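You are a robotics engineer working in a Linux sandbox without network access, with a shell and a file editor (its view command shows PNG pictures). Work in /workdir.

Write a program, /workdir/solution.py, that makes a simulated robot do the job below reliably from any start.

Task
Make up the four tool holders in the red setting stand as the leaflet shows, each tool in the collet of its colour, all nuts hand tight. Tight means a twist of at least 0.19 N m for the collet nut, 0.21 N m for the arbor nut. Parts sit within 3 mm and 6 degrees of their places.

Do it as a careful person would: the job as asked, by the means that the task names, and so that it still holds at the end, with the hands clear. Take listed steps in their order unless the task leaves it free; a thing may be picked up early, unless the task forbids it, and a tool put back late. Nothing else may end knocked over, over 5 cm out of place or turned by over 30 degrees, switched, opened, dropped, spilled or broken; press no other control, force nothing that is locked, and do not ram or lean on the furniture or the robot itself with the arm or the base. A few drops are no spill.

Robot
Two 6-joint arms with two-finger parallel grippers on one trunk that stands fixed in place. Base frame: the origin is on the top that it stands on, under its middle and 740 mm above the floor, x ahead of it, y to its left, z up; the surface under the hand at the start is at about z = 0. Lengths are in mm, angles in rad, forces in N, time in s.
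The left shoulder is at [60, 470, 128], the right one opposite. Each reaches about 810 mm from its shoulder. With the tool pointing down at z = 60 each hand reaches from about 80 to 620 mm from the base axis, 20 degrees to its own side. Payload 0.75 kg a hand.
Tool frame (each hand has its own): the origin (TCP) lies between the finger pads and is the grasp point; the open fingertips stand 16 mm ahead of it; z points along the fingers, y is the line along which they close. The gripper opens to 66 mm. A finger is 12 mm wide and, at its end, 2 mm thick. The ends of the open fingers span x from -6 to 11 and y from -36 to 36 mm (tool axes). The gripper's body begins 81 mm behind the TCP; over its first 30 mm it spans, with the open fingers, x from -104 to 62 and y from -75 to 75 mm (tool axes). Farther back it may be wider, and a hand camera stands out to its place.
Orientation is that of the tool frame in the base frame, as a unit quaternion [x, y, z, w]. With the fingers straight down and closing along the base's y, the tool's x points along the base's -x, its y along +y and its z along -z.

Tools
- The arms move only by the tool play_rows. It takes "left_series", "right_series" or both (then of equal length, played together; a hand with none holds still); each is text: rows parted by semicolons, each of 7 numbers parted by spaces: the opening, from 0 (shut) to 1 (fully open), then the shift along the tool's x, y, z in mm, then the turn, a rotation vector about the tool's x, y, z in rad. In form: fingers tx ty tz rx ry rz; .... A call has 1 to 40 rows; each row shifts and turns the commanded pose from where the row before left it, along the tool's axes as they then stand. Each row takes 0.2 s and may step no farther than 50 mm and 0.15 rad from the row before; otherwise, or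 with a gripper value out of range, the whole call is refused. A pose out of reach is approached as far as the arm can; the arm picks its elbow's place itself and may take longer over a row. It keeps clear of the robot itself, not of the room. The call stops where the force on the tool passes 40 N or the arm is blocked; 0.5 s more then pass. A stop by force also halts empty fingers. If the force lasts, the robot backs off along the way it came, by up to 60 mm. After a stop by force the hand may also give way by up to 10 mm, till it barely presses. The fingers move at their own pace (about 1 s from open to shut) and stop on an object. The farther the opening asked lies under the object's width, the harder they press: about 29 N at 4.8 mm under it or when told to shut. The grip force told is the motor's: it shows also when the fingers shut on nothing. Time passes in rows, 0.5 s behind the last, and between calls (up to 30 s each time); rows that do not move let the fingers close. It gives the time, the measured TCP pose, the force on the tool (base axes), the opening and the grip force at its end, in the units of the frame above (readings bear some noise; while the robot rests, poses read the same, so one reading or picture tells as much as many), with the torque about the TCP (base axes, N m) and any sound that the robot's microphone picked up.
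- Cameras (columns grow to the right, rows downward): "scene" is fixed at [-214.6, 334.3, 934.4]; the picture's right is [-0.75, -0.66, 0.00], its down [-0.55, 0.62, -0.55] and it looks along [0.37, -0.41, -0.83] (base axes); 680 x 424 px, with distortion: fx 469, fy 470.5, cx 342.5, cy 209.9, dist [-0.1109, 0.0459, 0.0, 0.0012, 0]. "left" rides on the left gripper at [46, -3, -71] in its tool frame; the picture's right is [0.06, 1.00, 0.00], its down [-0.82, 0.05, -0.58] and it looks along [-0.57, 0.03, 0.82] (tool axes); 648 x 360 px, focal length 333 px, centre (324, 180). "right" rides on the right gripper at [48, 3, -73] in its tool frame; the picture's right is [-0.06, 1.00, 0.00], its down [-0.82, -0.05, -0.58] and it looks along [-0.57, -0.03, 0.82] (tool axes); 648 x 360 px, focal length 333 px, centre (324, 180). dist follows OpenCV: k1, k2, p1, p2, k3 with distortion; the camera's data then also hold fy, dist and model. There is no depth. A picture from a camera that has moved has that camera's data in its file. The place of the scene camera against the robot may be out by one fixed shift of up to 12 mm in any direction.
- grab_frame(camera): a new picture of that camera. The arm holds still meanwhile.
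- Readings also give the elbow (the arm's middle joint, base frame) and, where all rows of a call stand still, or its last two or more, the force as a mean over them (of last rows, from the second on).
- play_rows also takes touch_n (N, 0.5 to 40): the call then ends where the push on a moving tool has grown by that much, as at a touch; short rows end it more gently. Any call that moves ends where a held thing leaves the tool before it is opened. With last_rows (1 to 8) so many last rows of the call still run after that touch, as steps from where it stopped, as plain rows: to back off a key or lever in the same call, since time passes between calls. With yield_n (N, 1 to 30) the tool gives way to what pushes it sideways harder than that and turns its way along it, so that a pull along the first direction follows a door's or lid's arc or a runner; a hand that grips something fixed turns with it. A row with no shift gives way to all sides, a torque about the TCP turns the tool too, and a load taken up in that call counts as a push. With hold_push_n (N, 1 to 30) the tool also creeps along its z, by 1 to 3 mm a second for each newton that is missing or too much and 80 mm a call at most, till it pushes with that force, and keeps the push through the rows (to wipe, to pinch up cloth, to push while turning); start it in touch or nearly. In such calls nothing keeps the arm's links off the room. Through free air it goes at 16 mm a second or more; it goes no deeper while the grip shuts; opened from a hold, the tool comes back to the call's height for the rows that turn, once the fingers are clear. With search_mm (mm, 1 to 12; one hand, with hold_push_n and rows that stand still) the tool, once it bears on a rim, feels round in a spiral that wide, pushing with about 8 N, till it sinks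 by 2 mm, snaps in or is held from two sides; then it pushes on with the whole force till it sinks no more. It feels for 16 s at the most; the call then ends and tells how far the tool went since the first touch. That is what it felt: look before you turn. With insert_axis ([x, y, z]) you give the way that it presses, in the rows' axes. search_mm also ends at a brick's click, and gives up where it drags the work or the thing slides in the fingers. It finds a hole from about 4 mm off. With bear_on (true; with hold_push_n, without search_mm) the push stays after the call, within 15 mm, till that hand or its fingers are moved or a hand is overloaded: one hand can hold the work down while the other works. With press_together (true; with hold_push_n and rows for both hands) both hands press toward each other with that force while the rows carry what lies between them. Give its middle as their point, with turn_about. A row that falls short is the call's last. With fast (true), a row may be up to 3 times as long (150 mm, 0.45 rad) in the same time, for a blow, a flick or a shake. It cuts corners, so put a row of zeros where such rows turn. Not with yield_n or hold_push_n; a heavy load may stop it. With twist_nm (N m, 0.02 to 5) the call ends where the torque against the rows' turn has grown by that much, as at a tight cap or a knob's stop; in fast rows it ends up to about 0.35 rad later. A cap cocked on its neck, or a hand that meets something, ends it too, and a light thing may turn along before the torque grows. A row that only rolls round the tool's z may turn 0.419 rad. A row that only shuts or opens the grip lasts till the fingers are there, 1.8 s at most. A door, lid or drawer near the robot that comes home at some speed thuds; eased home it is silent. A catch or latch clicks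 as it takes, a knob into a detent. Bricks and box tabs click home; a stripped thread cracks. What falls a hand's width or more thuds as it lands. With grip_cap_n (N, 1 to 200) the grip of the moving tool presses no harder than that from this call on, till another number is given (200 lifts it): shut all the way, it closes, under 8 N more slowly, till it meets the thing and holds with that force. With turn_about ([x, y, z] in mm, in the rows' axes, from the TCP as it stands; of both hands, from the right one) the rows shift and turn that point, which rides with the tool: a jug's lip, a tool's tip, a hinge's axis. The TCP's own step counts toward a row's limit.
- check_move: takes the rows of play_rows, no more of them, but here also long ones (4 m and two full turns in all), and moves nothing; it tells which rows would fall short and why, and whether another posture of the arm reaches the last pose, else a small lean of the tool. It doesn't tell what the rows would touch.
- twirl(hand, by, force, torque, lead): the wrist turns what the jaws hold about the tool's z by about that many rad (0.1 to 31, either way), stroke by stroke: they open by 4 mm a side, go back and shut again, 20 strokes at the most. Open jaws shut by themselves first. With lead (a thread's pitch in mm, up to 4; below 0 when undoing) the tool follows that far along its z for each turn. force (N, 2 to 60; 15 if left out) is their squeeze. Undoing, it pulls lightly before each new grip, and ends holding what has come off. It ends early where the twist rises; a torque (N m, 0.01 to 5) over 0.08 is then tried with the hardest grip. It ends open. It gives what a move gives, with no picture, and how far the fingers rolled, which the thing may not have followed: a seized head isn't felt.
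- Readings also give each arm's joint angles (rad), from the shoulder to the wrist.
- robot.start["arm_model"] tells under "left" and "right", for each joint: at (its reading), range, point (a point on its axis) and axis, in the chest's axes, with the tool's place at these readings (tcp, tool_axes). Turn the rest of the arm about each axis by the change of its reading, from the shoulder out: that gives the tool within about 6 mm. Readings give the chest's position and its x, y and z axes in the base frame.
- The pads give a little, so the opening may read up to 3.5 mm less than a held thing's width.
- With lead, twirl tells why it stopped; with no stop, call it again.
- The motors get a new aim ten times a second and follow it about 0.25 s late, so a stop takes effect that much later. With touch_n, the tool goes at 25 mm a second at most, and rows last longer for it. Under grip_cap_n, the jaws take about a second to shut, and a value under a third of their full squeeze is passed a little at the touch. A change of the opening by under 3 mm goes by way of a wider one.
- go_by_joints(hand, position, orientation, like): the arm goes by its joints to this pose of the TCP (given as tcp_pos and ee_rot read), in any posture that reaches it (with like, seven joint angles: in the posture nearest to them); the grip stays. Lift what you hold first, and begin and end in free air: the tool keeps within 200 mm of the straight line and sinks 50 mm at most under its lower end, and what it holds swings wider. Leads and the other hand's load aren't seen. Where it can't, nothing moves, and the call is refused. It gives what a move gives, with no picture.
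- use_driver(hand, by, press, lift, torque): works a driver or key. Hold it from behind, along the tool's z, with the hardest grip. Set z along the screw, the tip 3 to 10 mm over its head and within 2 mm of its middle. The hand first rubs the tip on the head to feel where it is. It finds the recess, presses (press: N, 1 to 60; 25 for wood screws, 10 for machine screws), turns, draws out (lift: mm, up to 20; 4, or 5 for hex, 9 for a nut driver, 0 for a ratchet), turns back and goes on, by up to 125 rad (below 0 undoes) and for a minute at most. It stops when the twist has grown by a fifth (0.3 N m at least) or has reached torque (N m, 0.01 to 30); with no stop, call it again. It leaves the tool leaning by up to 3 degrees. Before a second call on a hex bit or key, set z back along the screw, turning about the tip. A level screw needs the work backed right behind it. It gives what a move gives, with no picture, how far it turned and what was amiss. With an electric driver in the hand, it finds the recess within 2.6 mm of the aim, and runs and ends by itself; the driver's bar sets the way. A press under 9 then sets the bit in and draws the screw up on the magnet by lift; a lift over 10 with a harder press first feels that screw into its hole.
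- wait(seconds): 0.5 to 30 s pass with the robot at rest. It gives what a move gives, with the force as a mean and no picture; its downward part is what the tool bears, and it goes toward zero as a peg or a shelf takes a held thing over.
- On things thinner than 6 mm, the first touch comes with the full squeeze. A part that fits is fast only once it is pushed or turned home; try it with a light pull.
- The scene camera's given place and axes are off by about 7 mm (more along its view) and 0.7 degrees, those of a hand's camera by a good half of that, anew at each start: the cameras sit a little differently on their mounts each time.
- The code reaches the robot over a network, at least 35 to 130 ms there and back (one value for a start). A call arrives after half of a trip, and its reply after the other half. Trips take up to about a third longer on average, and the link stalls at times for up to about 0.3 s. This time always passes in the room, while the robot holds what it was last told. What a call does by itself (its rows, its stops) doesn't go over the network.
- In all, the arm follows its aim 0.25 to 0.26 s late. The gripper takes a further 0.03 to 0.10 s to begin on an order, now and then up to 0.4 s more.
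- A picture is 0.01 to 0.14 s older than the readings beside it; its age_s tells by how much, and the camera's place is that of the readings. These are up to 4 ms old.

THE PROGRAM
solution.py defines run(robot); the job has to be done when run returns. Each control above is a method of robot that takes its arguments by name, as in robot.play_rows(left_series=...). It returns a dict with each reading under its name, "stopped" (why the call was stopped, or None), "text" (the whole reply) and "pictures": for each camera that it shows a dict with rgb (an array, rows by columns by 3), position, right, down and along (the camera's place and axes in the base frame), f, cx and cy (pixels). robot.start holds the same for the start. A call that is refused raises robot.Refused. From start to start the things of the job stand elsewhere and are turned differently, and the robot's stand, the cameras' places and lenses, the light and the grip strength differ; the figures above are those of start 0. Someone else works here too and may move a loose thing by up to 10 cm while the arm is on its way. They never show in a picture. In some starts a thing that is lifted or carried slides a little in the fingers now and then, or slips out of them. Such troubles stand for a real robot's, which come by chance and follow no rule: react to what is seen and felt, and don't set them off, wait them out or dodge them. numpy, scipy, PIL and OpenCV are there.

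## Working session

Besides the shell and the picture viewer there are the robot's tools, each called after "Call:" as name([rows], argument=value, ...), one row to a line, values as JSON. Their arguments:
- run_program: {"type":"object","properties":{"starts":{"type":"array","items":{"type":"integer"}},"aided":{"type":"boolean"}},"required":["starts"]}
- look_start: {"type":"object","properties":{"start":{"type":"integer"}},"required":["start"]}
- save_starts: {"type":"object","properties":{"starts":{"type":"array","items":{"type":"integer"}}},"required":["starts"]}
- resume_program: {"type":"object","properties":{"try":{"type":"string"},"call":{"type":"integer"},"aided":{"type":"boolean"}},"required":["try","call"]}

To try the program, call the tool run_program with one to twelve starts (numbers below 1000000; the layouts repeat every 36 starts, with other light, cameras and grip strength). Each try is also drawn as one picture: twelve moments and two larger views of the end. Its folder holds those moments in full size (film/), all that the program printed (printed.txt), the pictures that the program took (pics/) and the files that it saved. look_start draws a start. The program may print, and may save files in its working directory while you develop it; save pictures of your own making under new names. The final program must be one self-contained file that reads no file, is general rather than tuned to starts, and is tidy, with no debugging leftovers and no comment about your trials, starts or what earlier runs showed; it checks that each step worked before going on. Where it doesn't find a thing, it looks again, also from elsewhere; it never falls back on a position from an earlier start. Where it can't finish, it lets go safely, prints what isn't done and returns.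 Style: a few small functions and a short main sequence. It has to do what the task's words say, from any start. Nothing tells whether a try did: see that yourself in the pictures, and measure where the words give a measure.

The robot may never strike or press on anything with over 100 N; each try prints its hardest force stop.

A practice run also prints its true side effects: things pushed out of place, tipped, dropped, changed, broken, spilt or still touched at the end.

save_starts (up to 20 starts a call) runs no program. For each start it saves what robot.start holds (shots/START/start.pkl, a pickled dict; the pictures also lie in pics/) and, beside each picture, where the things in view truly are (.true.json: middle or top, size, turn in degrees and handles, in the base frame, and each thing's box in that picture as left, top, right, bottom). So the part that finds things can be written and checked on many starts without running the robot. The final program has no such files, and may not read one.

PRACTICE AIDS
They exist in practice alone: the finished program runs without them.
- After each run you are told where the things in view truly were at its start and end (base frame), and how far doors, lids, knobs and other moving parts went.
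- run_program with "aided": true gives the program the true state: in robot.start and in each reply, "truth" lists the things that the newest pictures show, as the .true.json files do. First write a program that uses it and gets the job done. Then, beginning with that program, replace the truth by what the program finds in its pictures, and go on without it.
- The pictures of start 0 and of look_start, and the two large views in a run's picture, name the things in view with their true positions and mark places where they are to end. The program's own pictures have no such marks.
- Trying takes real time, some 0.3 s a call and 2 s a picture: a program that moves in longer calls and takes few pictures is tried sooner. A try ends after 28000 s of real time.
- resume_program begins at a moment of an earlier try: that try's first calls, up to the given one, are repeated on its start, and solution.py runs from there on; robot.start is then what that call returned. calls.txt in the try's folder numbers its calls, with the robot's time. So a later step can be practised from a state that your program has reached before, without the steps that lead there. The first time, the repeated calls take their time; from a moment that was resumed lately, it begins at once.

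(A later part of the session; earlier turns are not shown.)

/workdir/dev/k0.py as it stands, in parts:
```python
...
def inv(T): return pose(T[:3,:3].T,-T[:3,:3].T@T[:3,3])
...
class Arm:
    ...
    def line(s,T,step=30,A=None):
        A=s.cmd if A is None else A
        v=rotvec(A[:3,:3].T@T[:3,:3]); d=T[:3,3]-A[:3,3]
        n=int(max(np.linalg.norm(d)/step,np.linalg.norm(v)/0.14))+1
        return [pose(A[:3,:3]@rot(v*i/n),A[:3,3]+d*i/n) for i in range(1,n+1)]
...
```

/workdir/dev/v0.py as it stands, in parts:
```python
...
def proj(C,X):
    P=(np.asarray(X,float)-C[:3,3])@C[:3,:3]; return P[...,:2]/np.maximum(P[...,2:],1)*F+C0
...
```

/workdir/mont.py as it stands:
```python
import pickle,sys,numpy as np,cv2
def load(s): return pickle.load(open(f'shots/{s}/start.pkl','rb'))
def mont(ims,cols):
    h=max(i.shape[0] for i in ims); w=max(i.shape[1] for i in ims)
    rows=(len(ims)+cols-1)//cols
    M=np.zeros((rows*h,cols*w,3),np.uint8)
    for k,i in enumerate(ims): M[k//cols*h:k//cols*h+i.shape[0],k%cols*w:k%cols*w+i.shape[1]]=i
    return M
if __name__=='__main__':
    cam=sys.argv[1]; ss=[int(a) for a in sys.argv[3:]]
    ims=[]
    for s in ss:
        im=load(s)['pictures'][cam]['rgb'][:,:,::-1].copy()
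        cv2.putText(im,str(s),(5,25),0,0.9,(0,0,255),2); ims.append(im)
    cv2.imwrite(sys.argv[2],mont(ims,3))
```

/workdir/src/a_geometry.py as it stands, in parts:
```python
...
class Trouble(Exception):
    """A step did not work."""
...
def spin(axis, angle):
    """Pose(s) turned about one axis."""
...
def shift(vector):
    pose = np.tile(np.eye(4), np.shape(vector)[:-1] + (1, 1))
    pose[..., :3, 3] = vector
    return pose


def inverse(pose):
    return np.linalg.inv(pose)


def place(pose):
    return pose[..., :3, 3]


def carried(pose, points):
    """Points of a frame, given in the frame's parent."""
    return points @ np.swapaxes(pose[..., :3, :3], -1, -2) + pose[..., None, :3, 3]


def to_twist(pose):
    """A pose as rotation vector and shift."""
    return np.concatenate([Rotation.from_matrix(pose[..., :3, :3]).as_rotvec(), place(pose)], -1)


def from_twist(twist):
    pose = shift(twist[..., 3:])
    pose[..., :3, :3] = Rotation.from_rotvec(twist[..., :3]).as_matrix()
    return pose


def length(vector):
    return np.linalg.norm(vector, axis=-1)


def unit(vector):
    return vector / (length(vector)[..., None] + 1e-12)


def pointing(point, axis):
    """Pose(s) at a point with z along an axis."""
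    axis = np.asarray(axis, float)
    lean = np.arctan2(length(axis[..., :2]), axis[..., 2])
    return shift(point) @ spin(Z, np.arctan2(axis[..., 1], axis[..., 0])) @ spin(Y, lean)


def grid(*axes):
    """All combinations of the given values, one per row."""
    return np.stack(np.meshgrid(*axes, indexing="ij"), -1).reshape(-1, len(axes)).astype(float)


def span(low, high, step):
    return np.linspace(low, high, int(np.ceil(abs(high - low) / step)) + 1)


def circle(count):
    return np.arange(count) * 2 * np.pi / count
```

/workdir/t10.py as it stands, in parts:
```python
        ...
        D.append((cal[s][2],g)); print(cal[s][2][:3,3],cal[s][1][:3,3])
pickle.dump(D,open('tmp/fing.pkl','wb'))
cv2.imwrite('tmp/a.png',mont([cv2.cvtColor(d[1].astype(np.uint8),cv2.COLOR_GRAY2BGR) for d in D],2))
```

View /workdir/tmp/a.png

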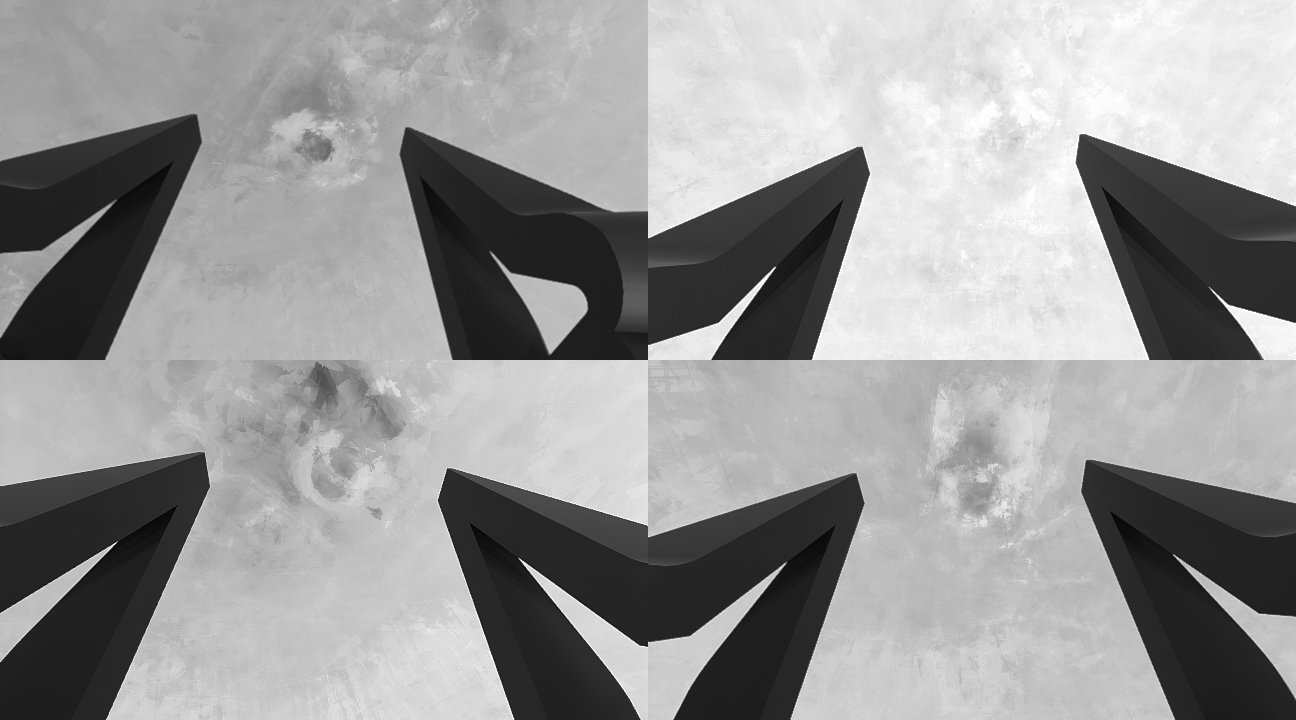

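```bash
cd /workdir; cat > t11.py <<'E'
import sys; sys.path.insert(0,'dev')
import numpy as np,cv2,pickle; np.set_printoptions(suppress=True,linewidth=200,precision=2)
from v0 import *
from scipy.optimize import least_squares
D=pickle.load(open('tmp/fing.pkl','rb'))
obs=[]
for X,g in D:
    g=g.astype(np.float32)
    for sg in(-1,1):
        m=(g<115); 
        if sg<0: m[:,324:]=0
        else: m[:,:324]=0
        n,lab,st,_=cv2.connectedComponentsWithStats(m.astype(np.uint8)); m=lab==1+st[1:,4].argmax()
        cols=np.where(m.any(0))[0]; rows=np.where(m.any(1))[0]
        tipc=cols.max() if sg<0 else cols.min(); tipr=np.where(m[:,tipc])[0].mean()
        def sub(line,i): # first dark index i along line
            a,b=line[i-4],line[i+3]; return i+2.5-((line[i-3:i+3]-a)/(b-a)).sum()
        up=[(c,sub(g[:,c],m[:,c].argmax())) for c in tipc+sg*np.arange(16,150,4)]
        def side(r):
            if sg>0: return sub(g[r],m[r].argmax())
            return 647-sub(g[r,::-1],m[r,::-1].argmax())
        inn=[(side(r),r) for r in range(int(tipr)+6,355,5)]
        tip=[(side(r),r) for r in range(rows.min()+5,int(tipr)-3,1)]
        obs.append((X,sg,[np.array(a) for a in(up,tip,inn)]))
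def res(p):
    V=np.array([[p[0],p[1],-40],p[2:5],p[5:8],[p[8],p[9],-50]]); r=[]
    for X,sg,E in obs:
        U=proj(X,V*[1,sg,1])
        for k,e in enumerate(E):
            t=U[k+1]-U[k]; t/=np.linalg.norm(t); r.append((e-U[k])@[t[1],-t[0]])
    return np.concatenate(r+[(p[[4,7]]-16)*3,[(p[6]-33)*3]])
s=least_squares(res,[20,60,7.5,35,16,-2.5,33,16,-15,33]); print(s.x,np.std(s.fun))
for l in pickle.load(open('runs/007_start0/log.pkl','rb'))[:1]: print(l['gap'])
E
python t11.py
```

```text
[ 18.53  60.84   8.23  33.29  15.75  -1.49  32.66  15.   -21.25  37.4 ] 1.839814293735965
65.9
```

```bash
cd /workdir; cat > src/b_solids.py <<'E'
# ---------------------------------------------------------------- shapes

# Look of each material: hue and its tolerance (degrees), range of saturation, range of brightness (table = 1).
MATERIALS = {
    "any": (0, 999, -1, 9, -1, 99),
    "steel": (0, 999, -1, 9, -1, 99),
    "dark": (0, 999, -1, 9, -1, 0.55),
    "white": (0, 999, -1, 0.2, 0.6, 99),
    "red": (3, 14, 0.45, 9, 0.15, 99),
    "yellow": (50, 9, 0.5, 9, 0.3, 99),
    "brass": (45, 12, 0.35, 9, 0.2, 99),
    "green": (130, 22, 0.35, 9, 0.15, 99),
    "teal": (178, 16, 0.3, 9, 0.15, 99),
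    "blue": (220, 16, 0.4, 9, 0.15, 99),
}
NAMES = list(MATERIALS)
LOOKS = np.array(list(MATERIALS.values()), float)


class Solid:
    """A turned part. Its outline lists (radius, height, material from there on): outward, up and back in."""

    def __init__(self, *outline):
        self.start = np.array([corner[:2] for corner in outline], float)
        step = np.roll(self.start, -1, 0) - self.start
        self.size = length(step)
        self.way = unit(step)
        self.normal = self.way[:, ::-1] * [1, -1]
        self.offset = (self.normal * self.start).sum(1)
        self.material = np.array([NAMES.index(corner[2]) for corner in outline])
        self.radius, self.top = self.start.max(0)
        self.bottom = self.start[:, 1].min()
        self.middle = (self.top + self.bottom) / 2
        self.bound = np.hypot(self.radius, self.top - self.middle)
        self.skin = self.surface(2.0)

    def surface(self, step):
        """Points spread over the surface."""
        rings = np.vstack([a + span(0, size, step)[:, None] * way for a, way, size in zip(self.start, self.way, self.size)])
        points = [(r * np.cos(a), r * np.sin(a), h) for r, h in rings for a in circle(int(2 * np.pi * r / step) + 1)]
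        return np.array(points)

    def cast(self, eye, rays):
        """Distance to the surface along unit rays (infinite for a miss) and the stretch of the outline that is hit."""
        out, up = self.normal.T
        a, b, c = (rays[:, :2] ** 2).sum(1)[:, None], rays[:, :2] @ eye[:2, None], eye[:2] @ eye[:2]
        u, v = self.offset - up * eye[2], up * rays[:, 2:]
        root = out ** 2 * (b * b - a * c) + 2 * b * u * v + a * u * u + c * v * v
        reach = -(out ** 2 * b + u * v + out * np.sqrt(np.abs(root))) / (out ** 2 * a - v * v + 1e-15)
        r = np.sqrt(np.abs(a * reach ** 2 + 2 * b * reach + c)) - self.start[:, 0]
        h = eye[2] + reach * rays[:, 2:] - self.start[:, 1]
        along = r * self.way[:, 0] + h * self.way[:, 1]
        hit = (root >= -1e-9) & (reach > 0) & (np.abs(r * out + h * up) < 0.01) & (along >= 0) & (along <= self.size)
        reach = np.where(hit, reach, np.inf)
        return reach.min(1), reach.argmin(1)

    def edges(self, eye, step):
        """Points on rims and contours as seen from the eye, their tangents and the two stretches that meet there."""
        points, tangents, stretches = [], [], []
        for i, ((r, h), (out, up), way) in enumerate(zip(self.start, self.normal, self.way)):
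            if r > 0:
                a = circle(int(np.clip(2 * np.pi * r / step, 12, 64)))
                points.append(np.c_[r * np.cos(a), r * np.sin(a), h + 0 * a])
                tangents.append(np.c_[-np.sin(a), np.cos(a), 0 * a])
                stretches.append(np.tile([i, (i - 1) % len(self.start)], (len(a), 1)))
            cosine = (self.offset[i] - up * eye[2]) / (out * length(eye[:2]) + 1e-9)
            if out > 0.3 and abs(cosine) < 1:
                count = int(np.clip(self.size[i] / step, 1, 16))
                line = self.start[i] + (np.arange(count)[:, None] + 0.5) / count * self.size[i] * way
                for a in np.arctan2(eye[1], eye[0]) + np.array([-1, 1]) * np.arccos(cosine):
                    points.append(line[:, [0, 0, 1]] * [np.cos(a), np.sin(a), 1])
                    tangents.append(np.tile(way[[0, 0, 1]] * [np.cos(a), np.sin(a), 1], (count, 1)))
                    stretches.append(np.full((count, 2), i))
        return np.vstack(points), np.vstack(tangents), np.vstack(stretches)


def ring(inner, outer, height, material):
    return Solid((inner, 0, material), (outer, 0, material), (outer, height, material), (inner, height, material))


def holder(*nose):
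    """A steep-taper holder; its origin lies on the face of the flange that rests on the pot."""
    return Solid((0, -70, "steel"), (4, -70, "steel"), (5.5, -67, "steel"), (5.5, -63, "steel"), (3.5, -61, "steel"),
                 (3.5, -53, "steel"), (8, -53, "steel"), (15.9, 0, "dark"), (22.7, 0, "dark"), (22.7, 20.5, "dark"),
                 *[(r, h, "steel") for r, h in nose])


def collet(bore, colour):
    return Solid((bore, 0, "steel"), (9.5, 0, "steel"), (12.3, 21, colour), (12.5, 21, colour), (12.5, 31, colour),
                 (9.7, 31, colour), (9.7, 34, colour), (bore + 0.9, 34, colour), (bore, 33, colour), (bore, 21, "steel"))


def cutter(radius, height, colour):
    return Solid((0, 0, "steel"), (radius, 0, "steel"), (radius, 43, colour), (radius, 51, "steel"),
                 (radius, height, "steel"), (0, height, "steel"))


POT = Solid((8, 13, "red"), (26.66, 13, "red"), (26.66, 83.4, "red"), (26.06, 84, "red"), (17.08, 84, "red"))
POT_PITCH = 85.0
CHUCK = holder((16, 20.5), (16, 56), (12.3, 56), (9.5, 35), (0, 35))
ARBOR = holder((17.5, 20.5), (17.5, 34), (8, 34), (8, 72), (5.7, 72), (5.7, 84), (0, 84))
COLLET_NUT = Solid((16, 0, "dark"), (21.2, 0, "dark"), (21.2, 17, "dark"), (19.5, 17, "dark"), (19.5, 22, "dark"),
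                   (10.6, 22, "dark"), (10.6, 18, "dark"), (16, 18, "dark"))
BRUSH = Solid((8.2, 0, "steel"), (15.5, 0, "teal"), (27.5, 0, "teal"), (27.5, 14, "teal"), (15.5, 14, "steel"), (8.2, 14, "steel"))


class Thing:
    """A solid at a pose."""

    def __init__(self, name, solid, pose):
        self.name, self.solid, self.pose = name, solid, pose

    @property
    def centre(self):
        return place(self.pose) + self.solid.middle * self.axis

    @property
    def axis(self):
        return self.pose[:3, Z]

    def at(self, pose):
        return Thing(self.name, self.solid, pose)

    def skin(self):
        return carried(self.pose, self.solid.skin)


def first_hits(things, eye, rays):
    """For each ray: distance, number of the thing (-1 for none), stretch and material of the first surface."""
    reach = np.full(len(rays), np.inf)
    which, stretch, material = np.full(len(rays), -1), np.full(len(rays), -1), np.zeros(len(rays), int)
    for number, thing in enumerate(things):
        offset = thing.centre - eye
        near = np.flatnonzero(offset @ offset - np.maximum(rays @ offset, 0) ** 2 < thing.solid.bound ** 2)
        if len(near):
            turn = thing.pose[:3, :3]
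            distance, hit = thing.solid.cast((eye - place(thing.pose)) @ turn, rays[near] @ turn)
            nearer = distance < reach[near]
            near, hit = near[nearer], hit[nearer]
            reach[near], which[near], stretch[near], material[near] = distance[nearer], number, hit, thing.solid.material[hit]
    return reach, which, stretch, material


E
cat > src/c_vision.py <<'E'
# ---------------------------------------------------------------- pictures

WIDTH, HEIGHT = 648, 360
# Outline of a finger as its camera sees it: tool x, y beyond half the opening, z.
FINGER_OUTLINE = np.array([[18.5, 27.8, -40], [8.2, 0.3, 16], [-1.5, -0.3, 16], [-21.2, 4.4, -50]])


def likeness(hsv, material):
    """How well colours fit materials (by number), from 0 to 1."""
    hue, tolerance, pale, rich, dim, bright = np.moveaxis(LOOKS[material], -1, 0)
    h, s, v = np.moveaxis(hsv, -1, 0)
    margin = np.minimum((tolerance - np.abs((h - hue + 180) % 360 - 180)) / 8, np.minimum(s - pale, rich - s) / 0.2)
    return np.clip(0.5 + np.minimum(margin, np.minimum(v - dim, bright - v) / 0.2), 0, 1)


def sample(image, pixels):
    """Values of a picture between its pixels; these come as a table of rows and columns."""
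    return cv2.remap(image, pixels.astype(np.float32), None, cv2.INTER_LINEAR, borderMode=cv2.BORDER_REPLICATE)


class View:
    """A hand camera's picture. Its pose follows the arm's calibration."""

    def __init__(self, arm, rgb, reading, gap):
        self.arm, self.rgb, self.reading, self.gap = arm, rgb, reading, gap
        self.update()

    def update(self):
        self.tool = self.arm.tool_at(self.reading + self.arm.offsets)
        self.pose = self.tool @ self.arm.mount
        self.eye = place(self.pose)
        self.free = self.arm.lens.between_fingers(self.arm.mount, self.gap)

    def project(self, points):
        return self.arm.lens.project((points - self.eye) @ self.pose[:3, :3])

    def rays(self, pixels):
        return self.arm.lens.rays(pixels) @ self.pose[:3, :3].T

    def on_level(self, pixels, height):
        rays = self.rays(pixels)
        return self.eye + rays * ((height - self.eye[Z]) / np.minimum(rays[..., 2:], -0.01))

    def shows(self, pixels):
        return lookup(self.free, pixels)

    def hsv(self, colours):
        return cv2.cvtColor((colours / self.arm.lens.grey).astype(np.float32), cv2.COLOR_RGB2HSV)

    def mask(self, material):
        return likeness(self.hsv(self.rgb), NAMES.index(material)).astype(np.float32)


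def lookup(mask, pixels):
    """A picture mask at pixels; those outside take the values of its border."""
    column, row = np.moveaxis(np.clip(np.round(pixels), 0, [WIDTH - 1, HEIGHT - 1]).astype(int), -1, 0)
    return mask[row, column]


class Lens:
    def __init__(self, picture):
        self.focal = picture["f"]
        self.centre = np.array([picture["cx"], picture["cy"]]) - 0.5
        self.grey = np.full(3, 170.0)

    def project(self, points):
        depth = points[..., 2:]
        return np.where(depth > 5, points[..., :2] / np.maximum(depth, 5) * self.focal + self.centre, -1e4)

    def rays(self, pixels):
        flat = (pixels - self.centre) / self.focal
        return unit(np.concatenate([flat, np.ones_like(flat[..., :1])], -1))

    def finger_corners(self, mount, gap, side):
        return self.project(carried(inverse(mount), (FINGER_OUTLINE + [0, gap / 2, 0]) * [1, side, 1]))

    def between_fingers(self, mount, gap):
        """The part of the picture that the fingers leave free."""
        free = np.zeros((HEIGHT, WIDTH), np.uint8)
        free[3:-3, 3:-3] = 1
        for side in (-1, 1):
            outer, upper, lower, inner = self.finger_corners(mount, gap, side)
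            wedge = np.array([upper + 900 * unit(outer - upper), upper, lower, lower + 900 * unit(inner - lower)], np.int32)
            cv2.fillPoly(free, [wedge], 0)
            cv2.polylines(free, [wedge], True, 0, 9)
        return free.astype(bool)

    def balance(self, views):
        """Takes the table's grey as the measure of colour and brightness."""
        colours = np.vstack([view.rgb[::4, ::4][view.free[::4, ::4]] for view in views]).astype(float)
        plain = colours[(np.ptp(colours, axis=1) < 0.25 * colours.max(1)) & (colours.max(1) > 70)]
        self.grey = np.median(plain, axis=0)


def visible_edges(view, things, others):
    """Edge points of the things in a view, their directions across the edge and the materials on either side."""
    points, tangents, stretches, owners = [], [], [], []
    for number, thing in enumerate(things):
        eye = carried(inverse(thing.pose), view.eye[None])[0]
        p, t, s = thing.solid.edges(eye, 4 * length(thing.centre - view.eye) / view.arm.lens.focal)
        points.append(carried(thing.pose, p))
        tangents.append(t @ thing.pose[:3, :3].T)
        stretches.append(s)
        owners.append(np.full(len(p), number))
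    points, tangents, stretches, owners = map(np.concatenate, (points, tangents, stretches, owners))
    pixels = view.project(points)
    across = unit(view.project(points + 0.1 * tangents) - pixels)[:, ::-1] * [1, -1]
    shown = view.shows(pixels)
    points, stretches, owners, pixels, across = (a[shown] for a in (points, stretches, owners, pixels, across))
    beside = pixels + np.array([-2.2, -0.3, 0.3, 2.2])[:, None, None] * across
    _, which, stretch, material = (a.reshape(4, -1) for a in first_hits(things + others, view.eye, view.rays(beside).reshape(-1, 3)))
    face = which * 100 + stretch
    borders = ((which[1:3] == owners) & (stretch[1:3, :, None] == stretches).any(2)).any(0) & (face[1] != face[2])
    outline = (which[1] != which[2]) | (material[1] != material[2])
    wide = (face[0] == face[1]) & (face[2] == face[3])
    keep = borders & (wide | outline & (material[0] == material[1]) & (material[2] == material[3]))
    return points[keep], across[keep], material[[0, 3]].T[keep]


def find_edges(view, pixels, across, materials, window):
    """Seeks the picture's edge across each expected one: how far off it lies (pixels) and how sure it is (0 to 1)."""
    steps = np.arange(-window - 2.5, window + 2.6, 0.5)
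    line = pixels[:, None] + steps[:, None] * across[:, None]
    along = across[:, None, ::-1] * [1, -1]
    colours = sum(sample(view.rgb, line + k * along).astype(np.float32) for k in (-1, 0, 1)) / 3
    slope = length(colours[:, 2:] - colours[:, :-2]) / view.arm.lens.grey.mean()
    before, peak, after = slope[:, 2:-4], slope[:, 3:-3], slope[:, 4:-2]
    hsv = view.hsv(colours)
    first, second = likeness(hsv, materials[:, :1]), likeness(hsv, materials[:, 1:])
    distinct = (materials > NAMES.index("steel")) & (materials[:, :1] != materials[:, 1:])
    sure = peak ** 2 / (peak ** 2 + 0.08 ** 2) * (peak >= before) * (peak >= after) * view.shows(line[:, 4:-4])
    sure *= first[:, :-8] * second[:, 8:] * (1 - 0.7 * distinct[:, :1] * first[:, 8:]) * (1 - 0.7 * distinct[:, 1:] * second[:, :-8])
    best = np.arange(len(pixels)), (sure * peak ** 0.3 * np.exp(-0.5 * (steps[4:-4] / window) ** 2)).argmax(1)
    fine = 0.25 * (after - before)[best] / np.maximum(2 * peak - before - after, 1e-6)[best]
    return steps[4:-4][best[1]] + np.clip(fine, -0.25, 0.25), sure[best]


def edge_equations(view, pose, points, across):
    """Pixel positions of points fixed to a pose, and how these move across their edges with the pose's twist."""
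    seen = carried(inverse(view.pose) @ pose, points)
    pixels = view.arm.lens.project(seen)
    pull = np.c_[across, -(across * seen[:, :2]).sum(1) / seen[:, 2]] * view.arm.lens.focal / seen[:, 2:]
    pull = pull @ view.pose[:3, :3].T @ pose[:3, :3]
    return pixels, np.c_[np.cross(points, pull), pull]


def fit_edges(views, things, others, pose, doubt, windows):
    """Moves things, as one body with the given pose, onto their edges in the views.

    The doubt is the covariance of the pose's twist. Returns the new pose, the information that the pictures give
    on it and the share of the expected edges that was found.
    """
    guess, prior = pose, np.linalg.inv(doubt)
    information, share = np.zeros((6, 6)), 0.0
    for window in windows:
        moved = [thing.at(pose @ inverse(guess) @ thing.pose) for thing in things]
        found = []
        for view in views:
            points, across, materials = visible_edges(view, moved, others)
            if len(points):
                pixels = view.project(points)
                off, sure = find_edges(view, pixels, across, materials, window)
                found.append((view, carried(inverse(pose), points), across, pixels + off[:, None] * across, sure))
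        if sum(len(entry[1]) for entry in found) < 10:
            return guess, np.zeros((6, 6)), 0.0
        for step in range(4):
            misses, slopes = [], []
            for view, points, across, goal, _ in found:
                pixels, slope = edge_equations(view, pose, points, across)
                misses.append(((goal - pixels) * across).sum(1))
                slopes.append(slope)
            miss, slope, sure = np.concatenate(misses), np.vstack(slopes), np.concatenate([entry[4] for entry in found])
            scale = max(0.5, window / (1 + 1.5 * step))
            weight = sure / (1 + (miss / scale) ** 2) ** 2 / (1 + scale) ** 2
            information = slope.T @ (slope * weight[:, None])
            pull = slope.T @ (weight * miss) - prior @ to_twist(inverse(guess) @ pose)
            pose = pose @ from_twist(np.linalg.solve(information + prior, pull))
        share = np.mean(sure * (np.abs(miss) < 1.2))
    return pose, information, share


def doubt_of(turn, move):
    """Covariance of a twist from the standard errors of its turn and its shift."""
    return np.diag(np.r_[np.broadcast_to(turn, 3), np.broadcast_to(move, 3)].astype(float) ** 2)


E
cat > src/d_arm.py <<'E'
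# ---------------------------------------------------------------- arms

UPPER_ARM, FOREARM, HAND = np.array([59.55, 0, 300.0]), 300.0, 199.9
ELBOW_SET = np.arctan2(UPPER_ARM[X], UPPER_ARM[Z])
# The joints stay in these ranges, clear of their stops, a straight elbow and a straight wrist.
JOINT_LOW = np.array([-2.2, -1.6, 0.42, -2.9, 0.2, -2.95])
JOINT_HIGH = np.array([2.2, 1.17, 2.9, 2.9, 2.14, 2.95])
FRICTION = np.array([0.005, 0.0085, 0.009, 0.003, 0.003, 0.005])   # how far each joint trails its command
OPEN = 66.0


def link_poses(joints):
    """Poses of the forearm and of the tool in the shoulder's frame."""
    q = np.moveaxis(joints, -1, 0)
    forearm = spin(Z, q[0]) @ spin(Y, q[1]) @ shift(UPPER_ARM) @ spin(Y, q[2])
    return forearm, forearm @ shift(FOREARM * UP) @ spin(Z, q[3]) @ spin(Y, q[4]) @ spin(Z, q[5]) @ shift(HAND * UP)


def joints_for(tool):
    """Joints for tool poses in the shoulder's frame; NaN where the wrist is out of reach."""
    wrist = place(tool) - HAND * tool[..., :3, Z]
    out, upper = length(wrist[..., :2]), length(UPPER_ARM)
    cosine = (length(wrist) ** 2 - upper ** 2 - FOREARM ** 2) / (2 * upper * FOREARM)
    bend = np.arccos(np.where((np.abs(cosine) < 1) & (out > 90), cosine, np.nan))
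    waist = np.arctan2(wrist[..., Y], wrist[..., X])
    lean = np.arctan2(out, wrist[..., Z]) - np.arctan2(FOREARM * np.sin(bend), upper + FOREARM * np.cos(bend))
    m = spin(Y, -lean - bend) @ spin(Z, -waist) @ tool
    return np.stack([waist, lean - ELBOW_SET, bend + ELBOW_SET, np.arctan2(m[..., 1, 2], m[..., 0, 2]),
                     np.arccos(np.clip(m[..., 2, 2], -1, 1)), np.arctan2(m[..., 2, 1], -m[..., 2, 0])], -1)


def sag(joints):
    """How far gravity pulls the joints beyond their commands."""
    q = np.moveaxis(joints, -1, 0)
    upper, fore = np.sin(q[1] + ELBOW_SET), np.sin(q[1] + q[2])
    pitch = np.cos(q[1] + q[2]) * np.cos(q[3]) * np.sin(q[4]) + fore * np.cos(q[4])
    return np.stack([0 * fore, 0.010 * upper + 0.009 * fore + 0.003 * pitch, 0.012 * fore + 0.004 * pitch,
                     0 * fore, 0.006 * pitch, 0 * fore], -1)


def straight(start, end, step=12.0):
    """Poses from one to another along a line, the first left out."""
    twist = to_twist(inverse(start) @ end)
    count = int(max(length(twist[3:]) / step, length(twist[:3]) / 0.1)) + 1
    return start @ from_twist(np.linspace(0, 1, count + 1)[1:, None] * twist)


class Arm:
    """One arm with its gripper and camera. Poses and joints are the true ones, as far as the calibration knows them."""

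    def __init__(self, robot, side):
        self.robot, self.side = robot, side
        self.sign = 1 if side == "left" else -1
        self.built_shoulder = np.add(robot.start["arm_model"][side]["point"][1], robot.start["chest position"])
        self.read(robot.start)
        picture = robot.start["pictures"][side]
        camera = shift(picture["position"])
        camera[:3, :3] = Rotation.from_matrix(np.transpose([picture["right"], picture["down"], picture["along"]])).as_matrix()
        told = shift(robot.start[side + "_tcp_pos"])
        told[:3, :3] = Rotation.from_quat(robot.start[side + "_ee_rot"]).as_matrix()
        self.built_mount = inverse(told) @ camera
        self.lens = Lens(picture)
        self.set_errors(np.zeros(15))
        self.opening = OPEN
        self.held, self.in_hand = None, None
        self.forget_command()

    def set_errors(self, errors):
        """Takes the joints' offsets (6), the twist of the camera on its mount (6) and the shoulder's shift (3)."""
        self.errors, self.offsets = errors, errors[:6]
        self.mount = self.built_mount @ from_twist(errors[6:12])
        self.base = shift(self.built_shoulder + errors[12:])

    def read(self, reply):
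        angles = np.delete(reply[self.side + "_joint angles"], 2)
        self.reading = angles * [-self.sign, 1, 1, -self.sign, 1, -self.sign]
        self.gap = reply[self.side + "_finger_gap"]
        return reply

    def forget_command(self):
        """Assumes the command that would hold the arm where it is."""
        self.bias = -sag(self.reading)
        self.command = self.reading + self.bias

    @property
    def joints(self):
        return self.reading + self.offsets

    @property
    def tool(self):
        return self.tool_at(self.joints)

    def tool_at(self, joints):
        return self.base @ link_poses(joints)[1]

    def solve(self, tool):
        """Joints for tool poses; NaN where they cannot be reached."""
        joints = joints_for(inverse(self.base) @ tool)
        reading = joints - self.offsets
        return np.where(((reading > JOINT_LOW) & (reading < JOINT_HIGH)).all(-1)[..., None], joints, np.nan)

    def rows(self, commands):
        """Rows of play_rows that lead through commanded joints, in steps that are small enough."""
        poses = [link_poses(self.command)[1]]
        for pose in link_poses(commands)[1]:
            poses.extend(straight(poses[-1], pose, 45.0) if length(to_twist(inverse(poses[-1]) @ pose) / [.085, .085, .085, 28, 28, 28]) > 1.7 else [pose])
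        steps = to_twist(inverse(np.array(poses[:-1])) @ np.array(poses[1:]))
        return [self.row(step) for step in steps]

    def row(self, step=np.zeros(6)):
        return " ".join(f"{value:.5f}" for value in (self.opening / OPEN, *step[3:], *step[:3]))

    def play(self, rows, **options):
        for first in range(0, len(rows), 40):
            reply = self.read(self.robot.play_rows(**{self.side + "_series": ";".join(rows[first:first + 40])}, **options))
            if reply["stopped"]:
                break
        return reply

    def follow(self, path, free=True, **options):
        """Moves through joints, leading each joint by its friction. In free air the joints' pull is learned anew."""
        path = np.vstack([self.joints, path]) - self.offsets
        lead, leads = np.clip((self.command - self.reading - self.bias) / FRICTION, -1, 1), []
        for step in np.diff(path, axis=0):
            lead = np.where(np.abs(step) > 0.001, np.sign(step), lead)
            leads.append(lead * FRICTION)
        commands = path[1:] + self.bias + sag(path[0]) - sag(path[1:]) + leads
        reply = self.play(self.rows(commands), **options)
        self.command = commands[-1]
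        self.bias = self.bias + sag(path[0]) - sag(self.reading)
        if reply["stopped"]:
            self.forget_command()
        elif free:
            lag = self.command - self.reading
            moved = ((self.reading - path[0]) * lead > 0.002) | (np.abs(self.reading - path[0]) > 0.03)
            self.bias = np.clip(np.where(moved, (self.bias + lag - lead * FRICTION) / 2, self.bias), lag - FRICTION, lag + FRICTION)
        return reply

    def look(self):
        picture = self.robot.grab_frame(camera=self.side)["pictures"][self.side]
        return View(self, np.ascontiguousarray(picture["rgb"]), self.reading, self.gap)

    def set_opening(self, opening):
        self.opening = float(np.clip(opening, 0, OPEN))
        self.play([self.row()])


E
```

```text
(no output)
```

```bash
cd /workdir; python - <<'E'
import re
s=open('src/d_arm.py').read()
s=s.replace('''    count = int(max(length(twist[3:]) / step, length(twist[:3]) / 0.1)) + 1''','''    count = int(max(length(twist[3:]) / step, length(twist[:3]) / 0.148)) + 1''')
s=s.replace('''            poses.extend(straight(poses[-1], pose, 45.0) if length(to_twist(inverse(poses[-1]) @ pose) / [.085, .085, .085, 28, 28, 28]) > 1.7 else [pose])''','''            poses.extend(straight(poses[-1], pose, 49.0))''')
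open('src/d_arm.py','w').write(s)
E
cat > src/e_room.py <<'E'
# ---------------------------------------------------------------- free space and travel

def gripper_points(opening):
    """Points on the outside of the fingers, the gripper's body and the wrist, in the tool's frame."""
    fingers = [(x, side * (opening / 2 + y), 16 - 97 * f) for f in np.linspace(0, 1, 11) for side in (-1, 1)
               for x in span(-3 - 28 * f, 9 + 18 * f, 16) for y in span(0, 3 + 39 * f, 16)]
    body = grid(span(-104, 62, 17), span(-75, 75, 17), [-81])
    rim = body[(np.abs(body[:, X] + 21) > 82) | (np.abs(body[:, Y]) > 74)]
    wrist = [(45 * np.cos(a), 45 * np.sin(a), z) for a in circle(8) for z in (-140, -180, -220)]
    return np.vstack([fingers, body, rim - 20 * UP, rim - 40 * UP, wrist])


FOREARM_POINTS = np.array([(40 * np.cos(a), 40 * np.sin(a), z) for a in circle(6) for z in span(100, 300, 50)])


class Heights:
    """How high the table and all that stands on it rise, widened by several margins."""
    CELL, CORNER, SHAPE = 2.5, np.array([-300.0, -1000.0]), (500, 800)
    MARGINS = np.array([0, 2.5, 5, 10, 15, 25])

    def __init__(self, points):
        top = np.zeros(self.SHAPE, np.float32)
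        np.maximum.at(top, self.cells(points), points[:, Z].astype(np.float32))
        top = cv2.morphologyEx(top, cv2.MORPH_CLOSE, np.ones((3, 3), np.uint8))
        layers = [top]
        for more in np.diff(self.MARGINS):
            size = 2 * int(more / self.CELL) + 1
            layers.append(cv2.dilate(layers[-1], cv2.getStructuringElement(cv2.MORPH_ELLIPSE, (size, size))) + np.float32(more))
        self.layers = np.dstack(layers)

    def cells(self, points):
        index = np.clip(np.round((points[..., :2] - self.CORNER) / self.CELL), 0, np.array(self.SHAPE) - 1).astype(int)
        return index[..., 0], index[..., 1]

    def clearance(self, points):
        """The widest margin that each set of points keeps; below zero where it touches."""
        kept = (points[..., 2:] > self.layers[self.cells(points)]).all(-2).sum(-1)
        return np.r_[-2.5, self.MARGINS][kept]

    def hides(self, eye, points):
        """Whether something stands between the eye and each point."""
        line = points[..., None, :] + np.linspace(0.04, 0.8, 20)[:, None] * (eye - points)[..., None, :]
        return (line[..., Z] < self.layers[(*self.cells(line), 0)]).any(-1)


def disc(x, y, radius, height):
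    points = grid(span(-radius, radius, 4), span(-radius, radius, 4), [height])
    return points[length(points[:, :2]) <= radius] + [x, y, 0]


def arm_clearance(arm, heights, joints, opening, load=None):
    """Clearance of the hand, the forearm and the points of a load (in the tool's frame) at each of the joints."""
    hand = gripper_points(opening) if load is None else np.vstack([gripper_points(opening), load])
    kept = []
    for first in range(0, len(joints), 200):
        forearm, tool = link_poses(joints[first:first + 200])
        points = np.concatenate([carried(arm.base @ tool, hand), carried(arm.base @ forearm, FOREARM_POINTS)], 1)
        kept.append(heights.clearance(points))
    return np.concatenate(kept) if kept else np.zeros(0)


def joint_line(corners, step=0.04):
    return np.vstack([corners[:1]] + [np.linspace(a, b, int(np.abs(b - a).max() / step) + 2)[1:] for a, b in zip(corners, corners[1:])])


def paced(path, pace):
    """The joints of a path that lie a row apart; a pace of 1 is the full speed."""
    poses = link_poses(path)[1]
    steps = to_twist(inverse(poses[:-1]) @ poses[1:])
    effort = np.r_[0, np.cumsum(np.maximum(length(steps[:, :3]) / 0.13, length(steps[:, 3:]) / 43) + 1e-9)]
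    marks = np.linspace(0, effort[-1], int(effort[-1] / pace) + 2)[1:]
    return np.transpose([np.interp(marks, effort, column) for column in path.T])


def raised(arm, joints, rise):
    """The same wrist, drawn up and in."""
    tool = arm.tool_at(joints)
    inward = unit((place(arm.base) - place(tool)) * [1, 1, 0])
    options = arm.solve(shift(rise * UP + np.arange(0, 200, 15)[:, None] * inward) @ tool)
    options = options[~np.isnan(options[:, 0])]
    return options[0] if len(options) else joints


def route(arm, heights, goal):
    """The most direct way to the joints that keeps clear of everything."""
    start = arm.joints
    load = None if arm.held is None else carried(arm.in_hand, arm.held.solid.skin[::15])
    ways = [[start, goal]]
    for rise in (40, 90, 160):
        first, last = raised(arm, start, rise), raised(arm, goal, rise)
        tucked = [np.r_[joints[0], -0.5, 1.5, joints[3:]] for joints in (first, last)]
        ways += [[start, first, last, goal], [start, first, raised(arm, (first + last) / 2, rise), last, goal],
                 [start, first, *tucked, last, goal]]
    best, best_shortfall = None, np.inf
    for corners in ways:
        path = joint_line(np.array(corners))
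        kept = arm_clearance(arm, heights, path, max(arm.gap, arm.opening), load)
        tool = place(arm.tool_at(path))
        wanted = np.minimum(25, np.minimum(kept[0] + length(tool - tool[0]) / 5, kept[-1] + length(tool - tool[-1]) / 5))
        shortfall = np.maximum(wanted - 5 - kept, 0).sum() + 100 * np.sum(kept < min(0, kept[0], kept[-1]))
        if shortfall < best_shortfall:
            best, best_shortfall = path, shortfall
        if shortfall == 0:
            break
    if best_shortfall >= 100:
        raise Trouble("no free way for the %s arm" % arm.side)
    return best


def travel(arm, heights, goal, pace=1.0):
    drift = -sag(arm.reading) - arm.bias
    arm.bias, arm.command = arm.bias + drift, arm.command + drift
    if arm.follow(paced(route(arm, heights, goal), pace))["stopped"]:
        raise Trouble("the %s arm was stopped on its way" % arm.side)


E
cat > src/f_cell.py <<'E'
# ---------------------------------------------------------------- the work cell

PARKED = np.array([0.0, -0.55, 1.45, 0.0, 1.75, 0.0])
TRUNK = disc(0, 0, 55, 900)


class Cell:
    """What is known of the table: the stand, the things on it and the obstacles."""

    def __init__(self, robot):
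        self.arms = [Arm(robot, "left"), Arm(robot, "right")]
        self.stand = None
        self.sightings = []
        self.things = []
        unknown = grid(span(-100, 800, 4), span(-800, 800, 4), [170])
        unknown[unknown[:, X] > 450, Z] = 290
        self.fixtures = {"unknown": unknown}
        self.stations = {arm: view_stations(arm) for arm in self.arms}

    def pot_pose(self, number):
        return self.stand @ shift([0, (1.5 - number) * POT_PITCH, 0])

    def pots(self):
        return [] if self.stand is None else [Thing("pot", POT, self.pot_pose(number)) for number in range(4)]

    def heights(self, without=()):
        points = [TRUNK, *self.fixtures.values()] + [disc(*place(arm.base)[:2], 100, 80) for arm in self.arms]
        return Heights(np.vstack(points + [thing.skin() for thing in self.pots() + self.things if thing not in without]))

    def use(self, arm):
        """Parks the other arm."""
        for other in self.arms:
            if other is not arm and np.abs(other.joints - PARKED)[:3].max() > 0.25:
                travel(other, self.heights(), np.r_[PARKED[:5], np.clip(other.joints[5], -1.5, 1.5)])

    def look_from(self, arm, joints):
        self.use(arm)
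        travel(arm, self.heights(), joints)
        return arm.look()


def view_stations(arm):
    """A spread of joints at which the arm's camera looks down on the table."""
    rng = np.random.default_rng(1)
    count = 30000
    eye = rng.uniform([0, -150, 240], [560, 750, 480], (count, 3)) * [1, arm.sign, 1]
    along = unit(np.c_[rng.normal(0, 0.5, (count, 2)), -np.ones(count)])
    joints = arm.solve(pointing(eye, along) @ spin(Z, rng.uniform(-np.pi, np.pi, count)) @ inverse(arm.mount))
    return joints[(np.abs(joints[:, 3]) < 1.3) & (np.abs(joints[:, 0]) < 1.7)][:2500]


def coverage(arm, joints, points, border=25):
    """For each of the joints, which points the camera would show, and from how far."""
    seen = carried(inverse(arm.tool_at(joints) @ arm.mount), points)
    free = cv2.erode(arm.lens.between_fingers(arm.mount, arm.gap).astype(np.uint8), np.ones((border, border), np.uint8))
    return lookup(free, arm.lens.project(seen)) > 0, length(seen)


def free_stations(cell, arm):
    stations = cell.stations[arm]
    return stations[arm_clearance(arm, cell.heights(), stations, OPEN) >= 25]


def effort(arm, joints):
    """Rough time that the arm needs to get to the joints."""
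    return (np.abs(joints - arm.joints) * [2, 1.5, 1.5, 1.4, 1.4, 1.4]).max(-1)


# ---------------------------------------------------------------- calibration on the stand

TABLE = dict(corner=np.array([-60.0, -800.0]), shape=(400, 750), cell=2.0)


def plan_view(view, image, height):
    """A picture of the view laid onto a level (rows along x, columns along y), and the part of it that is seen."""
    rows, columns = np.indices(TABLE["shape"], np.float32) * TABLE["cell"] + TABLE["corner"][:, None, None]
    pixels = view.project(np.dstack([rows, columns, np.full_like(rows, height)]))
    return sample(image, pixels), view.shows(pixels)


def guess_stand(view):
    """The pose of the stand that best explains the red in a view, and how well it does (0 to 1)."""
    red = view.mask("red")
    levels = [cv2.blur(np.multiply(*plan_view(view, red, height)).astype(np.float32), (19, 19)) for height in (35, 55, 80)]
    solid = np.minimum.reduce(levels).astype(np.float32)
    options = grid(span(150, 450, 4), span(-350, 350, 4), np.radians(span(-24, 24, 3)))
    pots = options[:, None, :2] + POT_PITCH * np.arange(-1.5, 2)[:, None] * np.c_[-np.sin(options[:, 2]), np.cos(options[:, 2])][:, None]
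    index = np.round((pots - TABLE["corner"]) / TABLE["cell"]).astype(int)
    values = solid[index[..., 0], index[..., 1]]
    score = (values.mean(1) + values.min(1)) / 2
    x, y, yaw = options[score.argmax()]
    return shift([x, y, 0]) @ spin(Z, yaw), score.max()


def aligned_to_red(view, stand, pots, most=70):
    """The stand's pose, swung about the camera till its outline covers the red in the picture."""
    expected = np.zeros((HEIGHT + 2 * most, WIDTH + 2 * most), np.float32)
    for pot in pots:
        cv2.fillConvexPoly(expected, cv2.convexHull((view.project(pot.skin()[::7]) + most).astype(np.int32)), 1)
    match = cv2.matchTemplate(expected, (2 * view.mask("red") - 1) * view.free, cv2.TM_CCORR)
    down, right = (most - np.array(np.unravel_index(match.argmax(), match.shape))) / view.arm.lens.focal
    return view.pose @ spin(Y, right) @ spin(X, -down) @ inverse(view.pose) @ stand


def sight_stand(cell, view, guess):
    """Measures the stand from the camera and, if that worked, corrects the calibration with it."""
    pots = [pot.at(guess @ inverse(cell.stand) @ pot.pose) for pot in cell.pots()]
    start = aligned_to_red(view, guess, pots)
    pots = [pot.at(start @ inverse(guess) @ pot.pose) for pot in pots]
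    pose, information, share = fit_edges([view], pots, [], start, doubt_of(0.08, 25), (14, 9, 6, 4, 2.5, 2))
    if share < 0.45:
        return False
    cell.sightings.append((view.arm, view.reading, inverse(view.pose) @ pose, np.linalg.inv(information + 1e-4 * np.eye(6))))
    adjust_calibration(cell)
    return True


def adjust_calibration(cell):
    """Fits both arms' errors and the stand's place to all sightings."""
    usual = np.tile(np.r_[[0.035] * 6, [0.007] * 3, [6.0] * 3, [1.0] * 3], 2)
    groups = []
    for arm in cell.arms:
        own = [sighting[1:] for sighting in cell.sightings if sighting[0] is arm]
        if own:
            readings, seen, doubts = map(np.array, zip(*own))
            ahead = arm.tool_at(readings + arm.offsets) @ arm.mount @ seen
            nudges = [to_twist(inverse(ahead) @ arm.tool_at(readings + arm.offsets + nudge) @ arm.mount @ seen) for nudge in 0.0007 * np.eye(6)]
            doubts = doubts + np.einsum("kni,knj->nij", nudges, nudges) + doubt_of(0.0005, 0.15)
            groups.append((arm, readings, inverse(seen), np.linalg.inv(np.linalg.cholesky(doubts))))

    def misfit(values):
        for number, arm in enumerate(cell.arms):
            arm.set_errors(values[15 * number:15 * number + 15])
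        cell.stand = shift([*values[30:32], 0]) @ spin(Z, values[32])
        misses = [values[:30] / usual]
        for arm, readings, unseen, whiten in groups:
            twists = to_twist(unseen @ inverse(arm.tool_at(readings + arm.offsets) @ arm.mount) @ cell.stand)
            miss = np.einsum("nij,nj->ni", whiten, twists)
            misses.append((miss / (1 + (miss ** 2).sum(1, keepdims=True) / 50) ** 0.35).ravel())
        return np.concatenate(misses)

    start = np.r_[cell.arms[0].errors, cell.arms[1].errors, place(cell.stand)[:2], np.arctan2(cell.stand[1, 0], cell.stand[0, 0])]
    misfit(least_squares(misfit, start, x_scale=np.r_[usual, 20, 20, 0.05], max_nfev=40, ftol=1e-5).x)


def first_sight(cell, arm):
    """Finds the stand with an arm that is not calibrated yet."""
    stations = free_stations(cell, arm)
    for _ in range(6):
        if cell.stand is None:
            wanted = grid([230, 300, 370], span(-330, 330, 30), [50])
        else:
            wanted = carried(cell.stand, grid([-50, 50], span(-180, 180, 30), [15, 85]))
        shown, distance = coverage(arm, stations, wanted)
        best = np.argmax(shown.mean(1) - distance.mean(1) / 2000 - effort(arm, stations) / 100)
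        view = cell.look_from(arm, stations[best])
        stations = stations[length(stations - stations[best]) > 0.6]
        arm.lens.balance([view])
        guess, score = guess_stand(view)
        known = cell.stand
        cell.stand = guess if known is None else known
        if score > 0.45 and sight_stand(cell, view, guess):
            return view
        cell.stand = known
    raise Trouble("the %s camera does not find the stand" % arm.side)


def calibrate(cell, arm, count=9):
    """Looks at the stand from postures that differ as much as possible. Returns the views."""
    views = [first_sight(cell, arm)]
    stations, tried = free_stations(cell, arm), [arm.joints]
    while len(views) < count:
        if len(tried) > 2 * count:
            raise Trouble("the %s arm cannot be calibrated" % arm.side)
        shown, distance = coverage(arm, stations, np.vstack([pot.skin()[::300] for pot in cell.pots()]))
        novelty = np.min([length((stations - joints) * [2, 1.5, 1.5, 1, 1.2, 0.5]) for joints in tried], axis=0)
        worth = np.minimum(novelty, 0.5 * len(views) + 0.3) * np.minimum(shown.mean(1), 0.8) ** 2 / distance.mean(1)
        tried.append(stations[np.argmax(worth / (1 + effort(arm, stations) / 15))])
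        view = cell.look_from(arm, tried[-1])
        if sight_stand(cell, view, cell.stand):
            views.append(view)
    arm.lens.balance(views)
    return views


E
cat > dev/hooks.py <<'E'
# ---- development hooks
import pickle as _pk, time as _time, os as _os
np.set_printoptions(suppress=True, linewidth=200, precision=2)
_LOG=open('log.txt','w'); _T=[0.0]; _N=[0]; _CALLS=[0]; _TRUTH=[None]; _MOV=[]
def dbg(*a):
    print('[%6.1f c%d p%d]'%(_T[0],_CALLS[0],_N[0]),*a,file=_LOG,flush=True)
class Spy:
    def __init__(s,robot): s._r=robot; s.start=robot.start; s.Refused=robot.Refused; _TRUTH[0]=robot.start.get('truth')
    def __getattr__(s,name):
        f=getattr(s._r,name)
        def call(**kw):
            r=f(**kw); _CALLS[0]+=1; _T[0]=r.get('t',_T[0])
            if r.get('truth'): _TRUTH[0]=r['truth']
            if name!='grab_frame' and (name!='play_rows' or len(kw)>1 or r['stopped']):
                side=kw.get('hand') or ('left' if 'left_series' in kw else 'right')
                dbg('  CALL',name,{k:v for k,v in kw.items() if 'series' not in k},'stopped',r['stopped'],'|',short(r,side))
            elif name=='play_rows' and ('ound' in r['text'] or 'heard' in r['text']): dbg('  SOUND',short(r,'left' if 'left_series' in kw else 'right'))
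            return r
        return call
def short(r,side):
    keep=[l for l in r['text'].split('\n') if not l.startswith(('left_','right_','chest','t:'))]
    return ' '.join(keep)[:420]+' F%s T%s gap %s'%(r.get(side+'_wrist_force'),r.get(side+'_ft_torque'),r.get(side+'_finger_gap'))
_look=Arm.look
def look(s):
    v=_look(s); v.n=_N[0]; _N[0]+=1
    _os.makedirs('v',exist_ok=True); cv2.imwrite('v/%03d.png'%v.n,v.rgb[...,::-1])
    _pk.dump(dict(side=s.side,reading=v.reading,gap=v.gap,errors=s.errors,built_mount=s.built_mount,shoulder=s.built_shoulder,grey=s.lens.grey,truth=_TRUTH[0],t=_T[0],call=_CALLS[0],
                  held=None if s.held is None else (s.held.name,s.in_hand)),open('v/%03d.pkl'%v.n,'wb'))
    return v
Arm.look=look
_follow=Arm.follow
def follow(s,path,free=True,**kw):
    q0=s.reading; r=_follow(s,path,free,**kw)
    _MOV.append((s.side,q0,np.array(path)-s.offsets,s.command.copy(),s.reading,s.bias.copy(),free,s.held is not None)); return r
Arm.follow=follow
_fit=fit_edges
def save(name,obj): _pk.dump(obj,open(name+'.pkl','wb'))
E
cat > dev/r1.py <<'E'
def run(robot):
    robot=Spy(robot); cell=Cell(robot); t0=_time.process_time()
    global fit_edges
    def fit_edges(*a):
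        r=_fit(*a); dbg('fit share %.2f'%r[2],to_twist(inverse(a[3])@r[0])); return r
    try:
        for arm in cell.arms:
            calibrate(cell,arm); dbg(arm.side,np.degrees(arm.errors[:9]),arm.errors[9:],place(cell.stand),arm.lens.grey,_time.process_time()-t0)
            for g in(33,0):
                arm.set_opening(g); arm.look()
            arm.set_opening(66)
        save('cal',([a.errors for a in cell.arms],cell.stand,[(s[0].side,)+s[1:] for s in cell.sightings])); save('mov',_MOV)
        # the left gripper seen by the right camera
        L,R=cell.arms; H=cell.heights()
        travel(R,H,PARKED)
        for yaw in (-1.5,-0.75,0,0.75,1.5):
            travel(L,H,L.solve(shift([290,200,260])@spin(Z,yaw-0.6)@spin(Y,np.pi)))
            if yaw==-1.5:
                best=None
                for r in circle(24):
                    q=R.solve(pointing(np.array([290,-170,400.]),[0,1,-0.15])@spin(Z,r)@inverse(R.mount))
                    if not np.isnan(q[0]) and (best is None or abs(q[5])+abs(q[3])<abs(best[5])+abs(best[3])): best=q
                travel(R,H,best)
            v=R.look(); save('grip%d'%v.n,(v.pose,L.tool))
    except Trouble as e: print(e)
    print(_T,_time.process_time()-t0)
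E
cat > build.sh <<'E'
#!/bin/sh
cd /workdir; cat src/[a-z]_*.py > lib.py; cat lib.py dev/hooks.py "$@" > solution.py; python -c "import ast;ast.parse(open('solution.py').read())"
E
chmod +x build.sh; ./build.sh dev/r1.py; cat > t12.py <<'E'
from lib import *
import pickle,time
from mont import load
class R: start=load(0)
t=time.time(); c=Cell(R); print(time.time()-t,[len(s) for s in c.stations.values()])
t=time.time(); H=c.heights(); print(time.time()-t)
for a in c.arms:
    t=time.time(); s=free_stations(c,a); print(len(s),time.time()-t, place(a.tool), R.start[a.side+'_tcp_pos'],np.abs(a.solve(a.tool)-a.joints).max())
    print(place(a.tool_at(PARKED)),len(gripper_points(66)))
    t=time.time(); p=route(a,H,PARKED); print(len(p),len(paced(p,1)),time.time()-t)
    v=View(a,R.start['pictures'][a.side]['rgb'],a.reading,66); a.lens.balance([v]); t=time.time(); g,sc=guess_stand(v); print(place(g),sc,time.time()-t,a.lens.grey)
    c.stand=g; t=time.time(); print(sight_stand(c,v,g),time.time()-t,place(c.stand),a.errors.round(3))
E
python t12.py
```

```text
0.0795891284942627 [2500, 2500]
0.020357370376586914
1089 0.0962679386138916 [323.54419075 141.95427333 247.8058821 ] [323.6, 142.4, 248.2] 2.220446049250313e-16
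[283.3186447  470.         424.93809063] 464
24 10 0.003635883331298828
[322. 102.   0.] 0.14993086 0.11710238456726074 [164. 166. 159.]
False 0.0317535400390625 [322. 102.   0.] [0. 0. 0. 0. 0. 0. 0. 0. 0. 0. 0. 0. 0. 0. 0.]
1075 0.08203625679016113 [ 309.924585   -168.28235361  248.57745905] [309.9, -168.5, 249.1] 1.1102230246251565e-16
[ 283.3186447  -470.          424.93809063] 464
23 9 0.003731250762939453
[ 302. -122.    0.] 0.07415833 0.09937739372253418 [225. 230. 226.]
False 0.029610872268676758 [ 302. -122.    0.] [0. 0. 0. 0. 0. 0. 0. 0. 0. 0. 0. 0. 0. 0. 0.]
```

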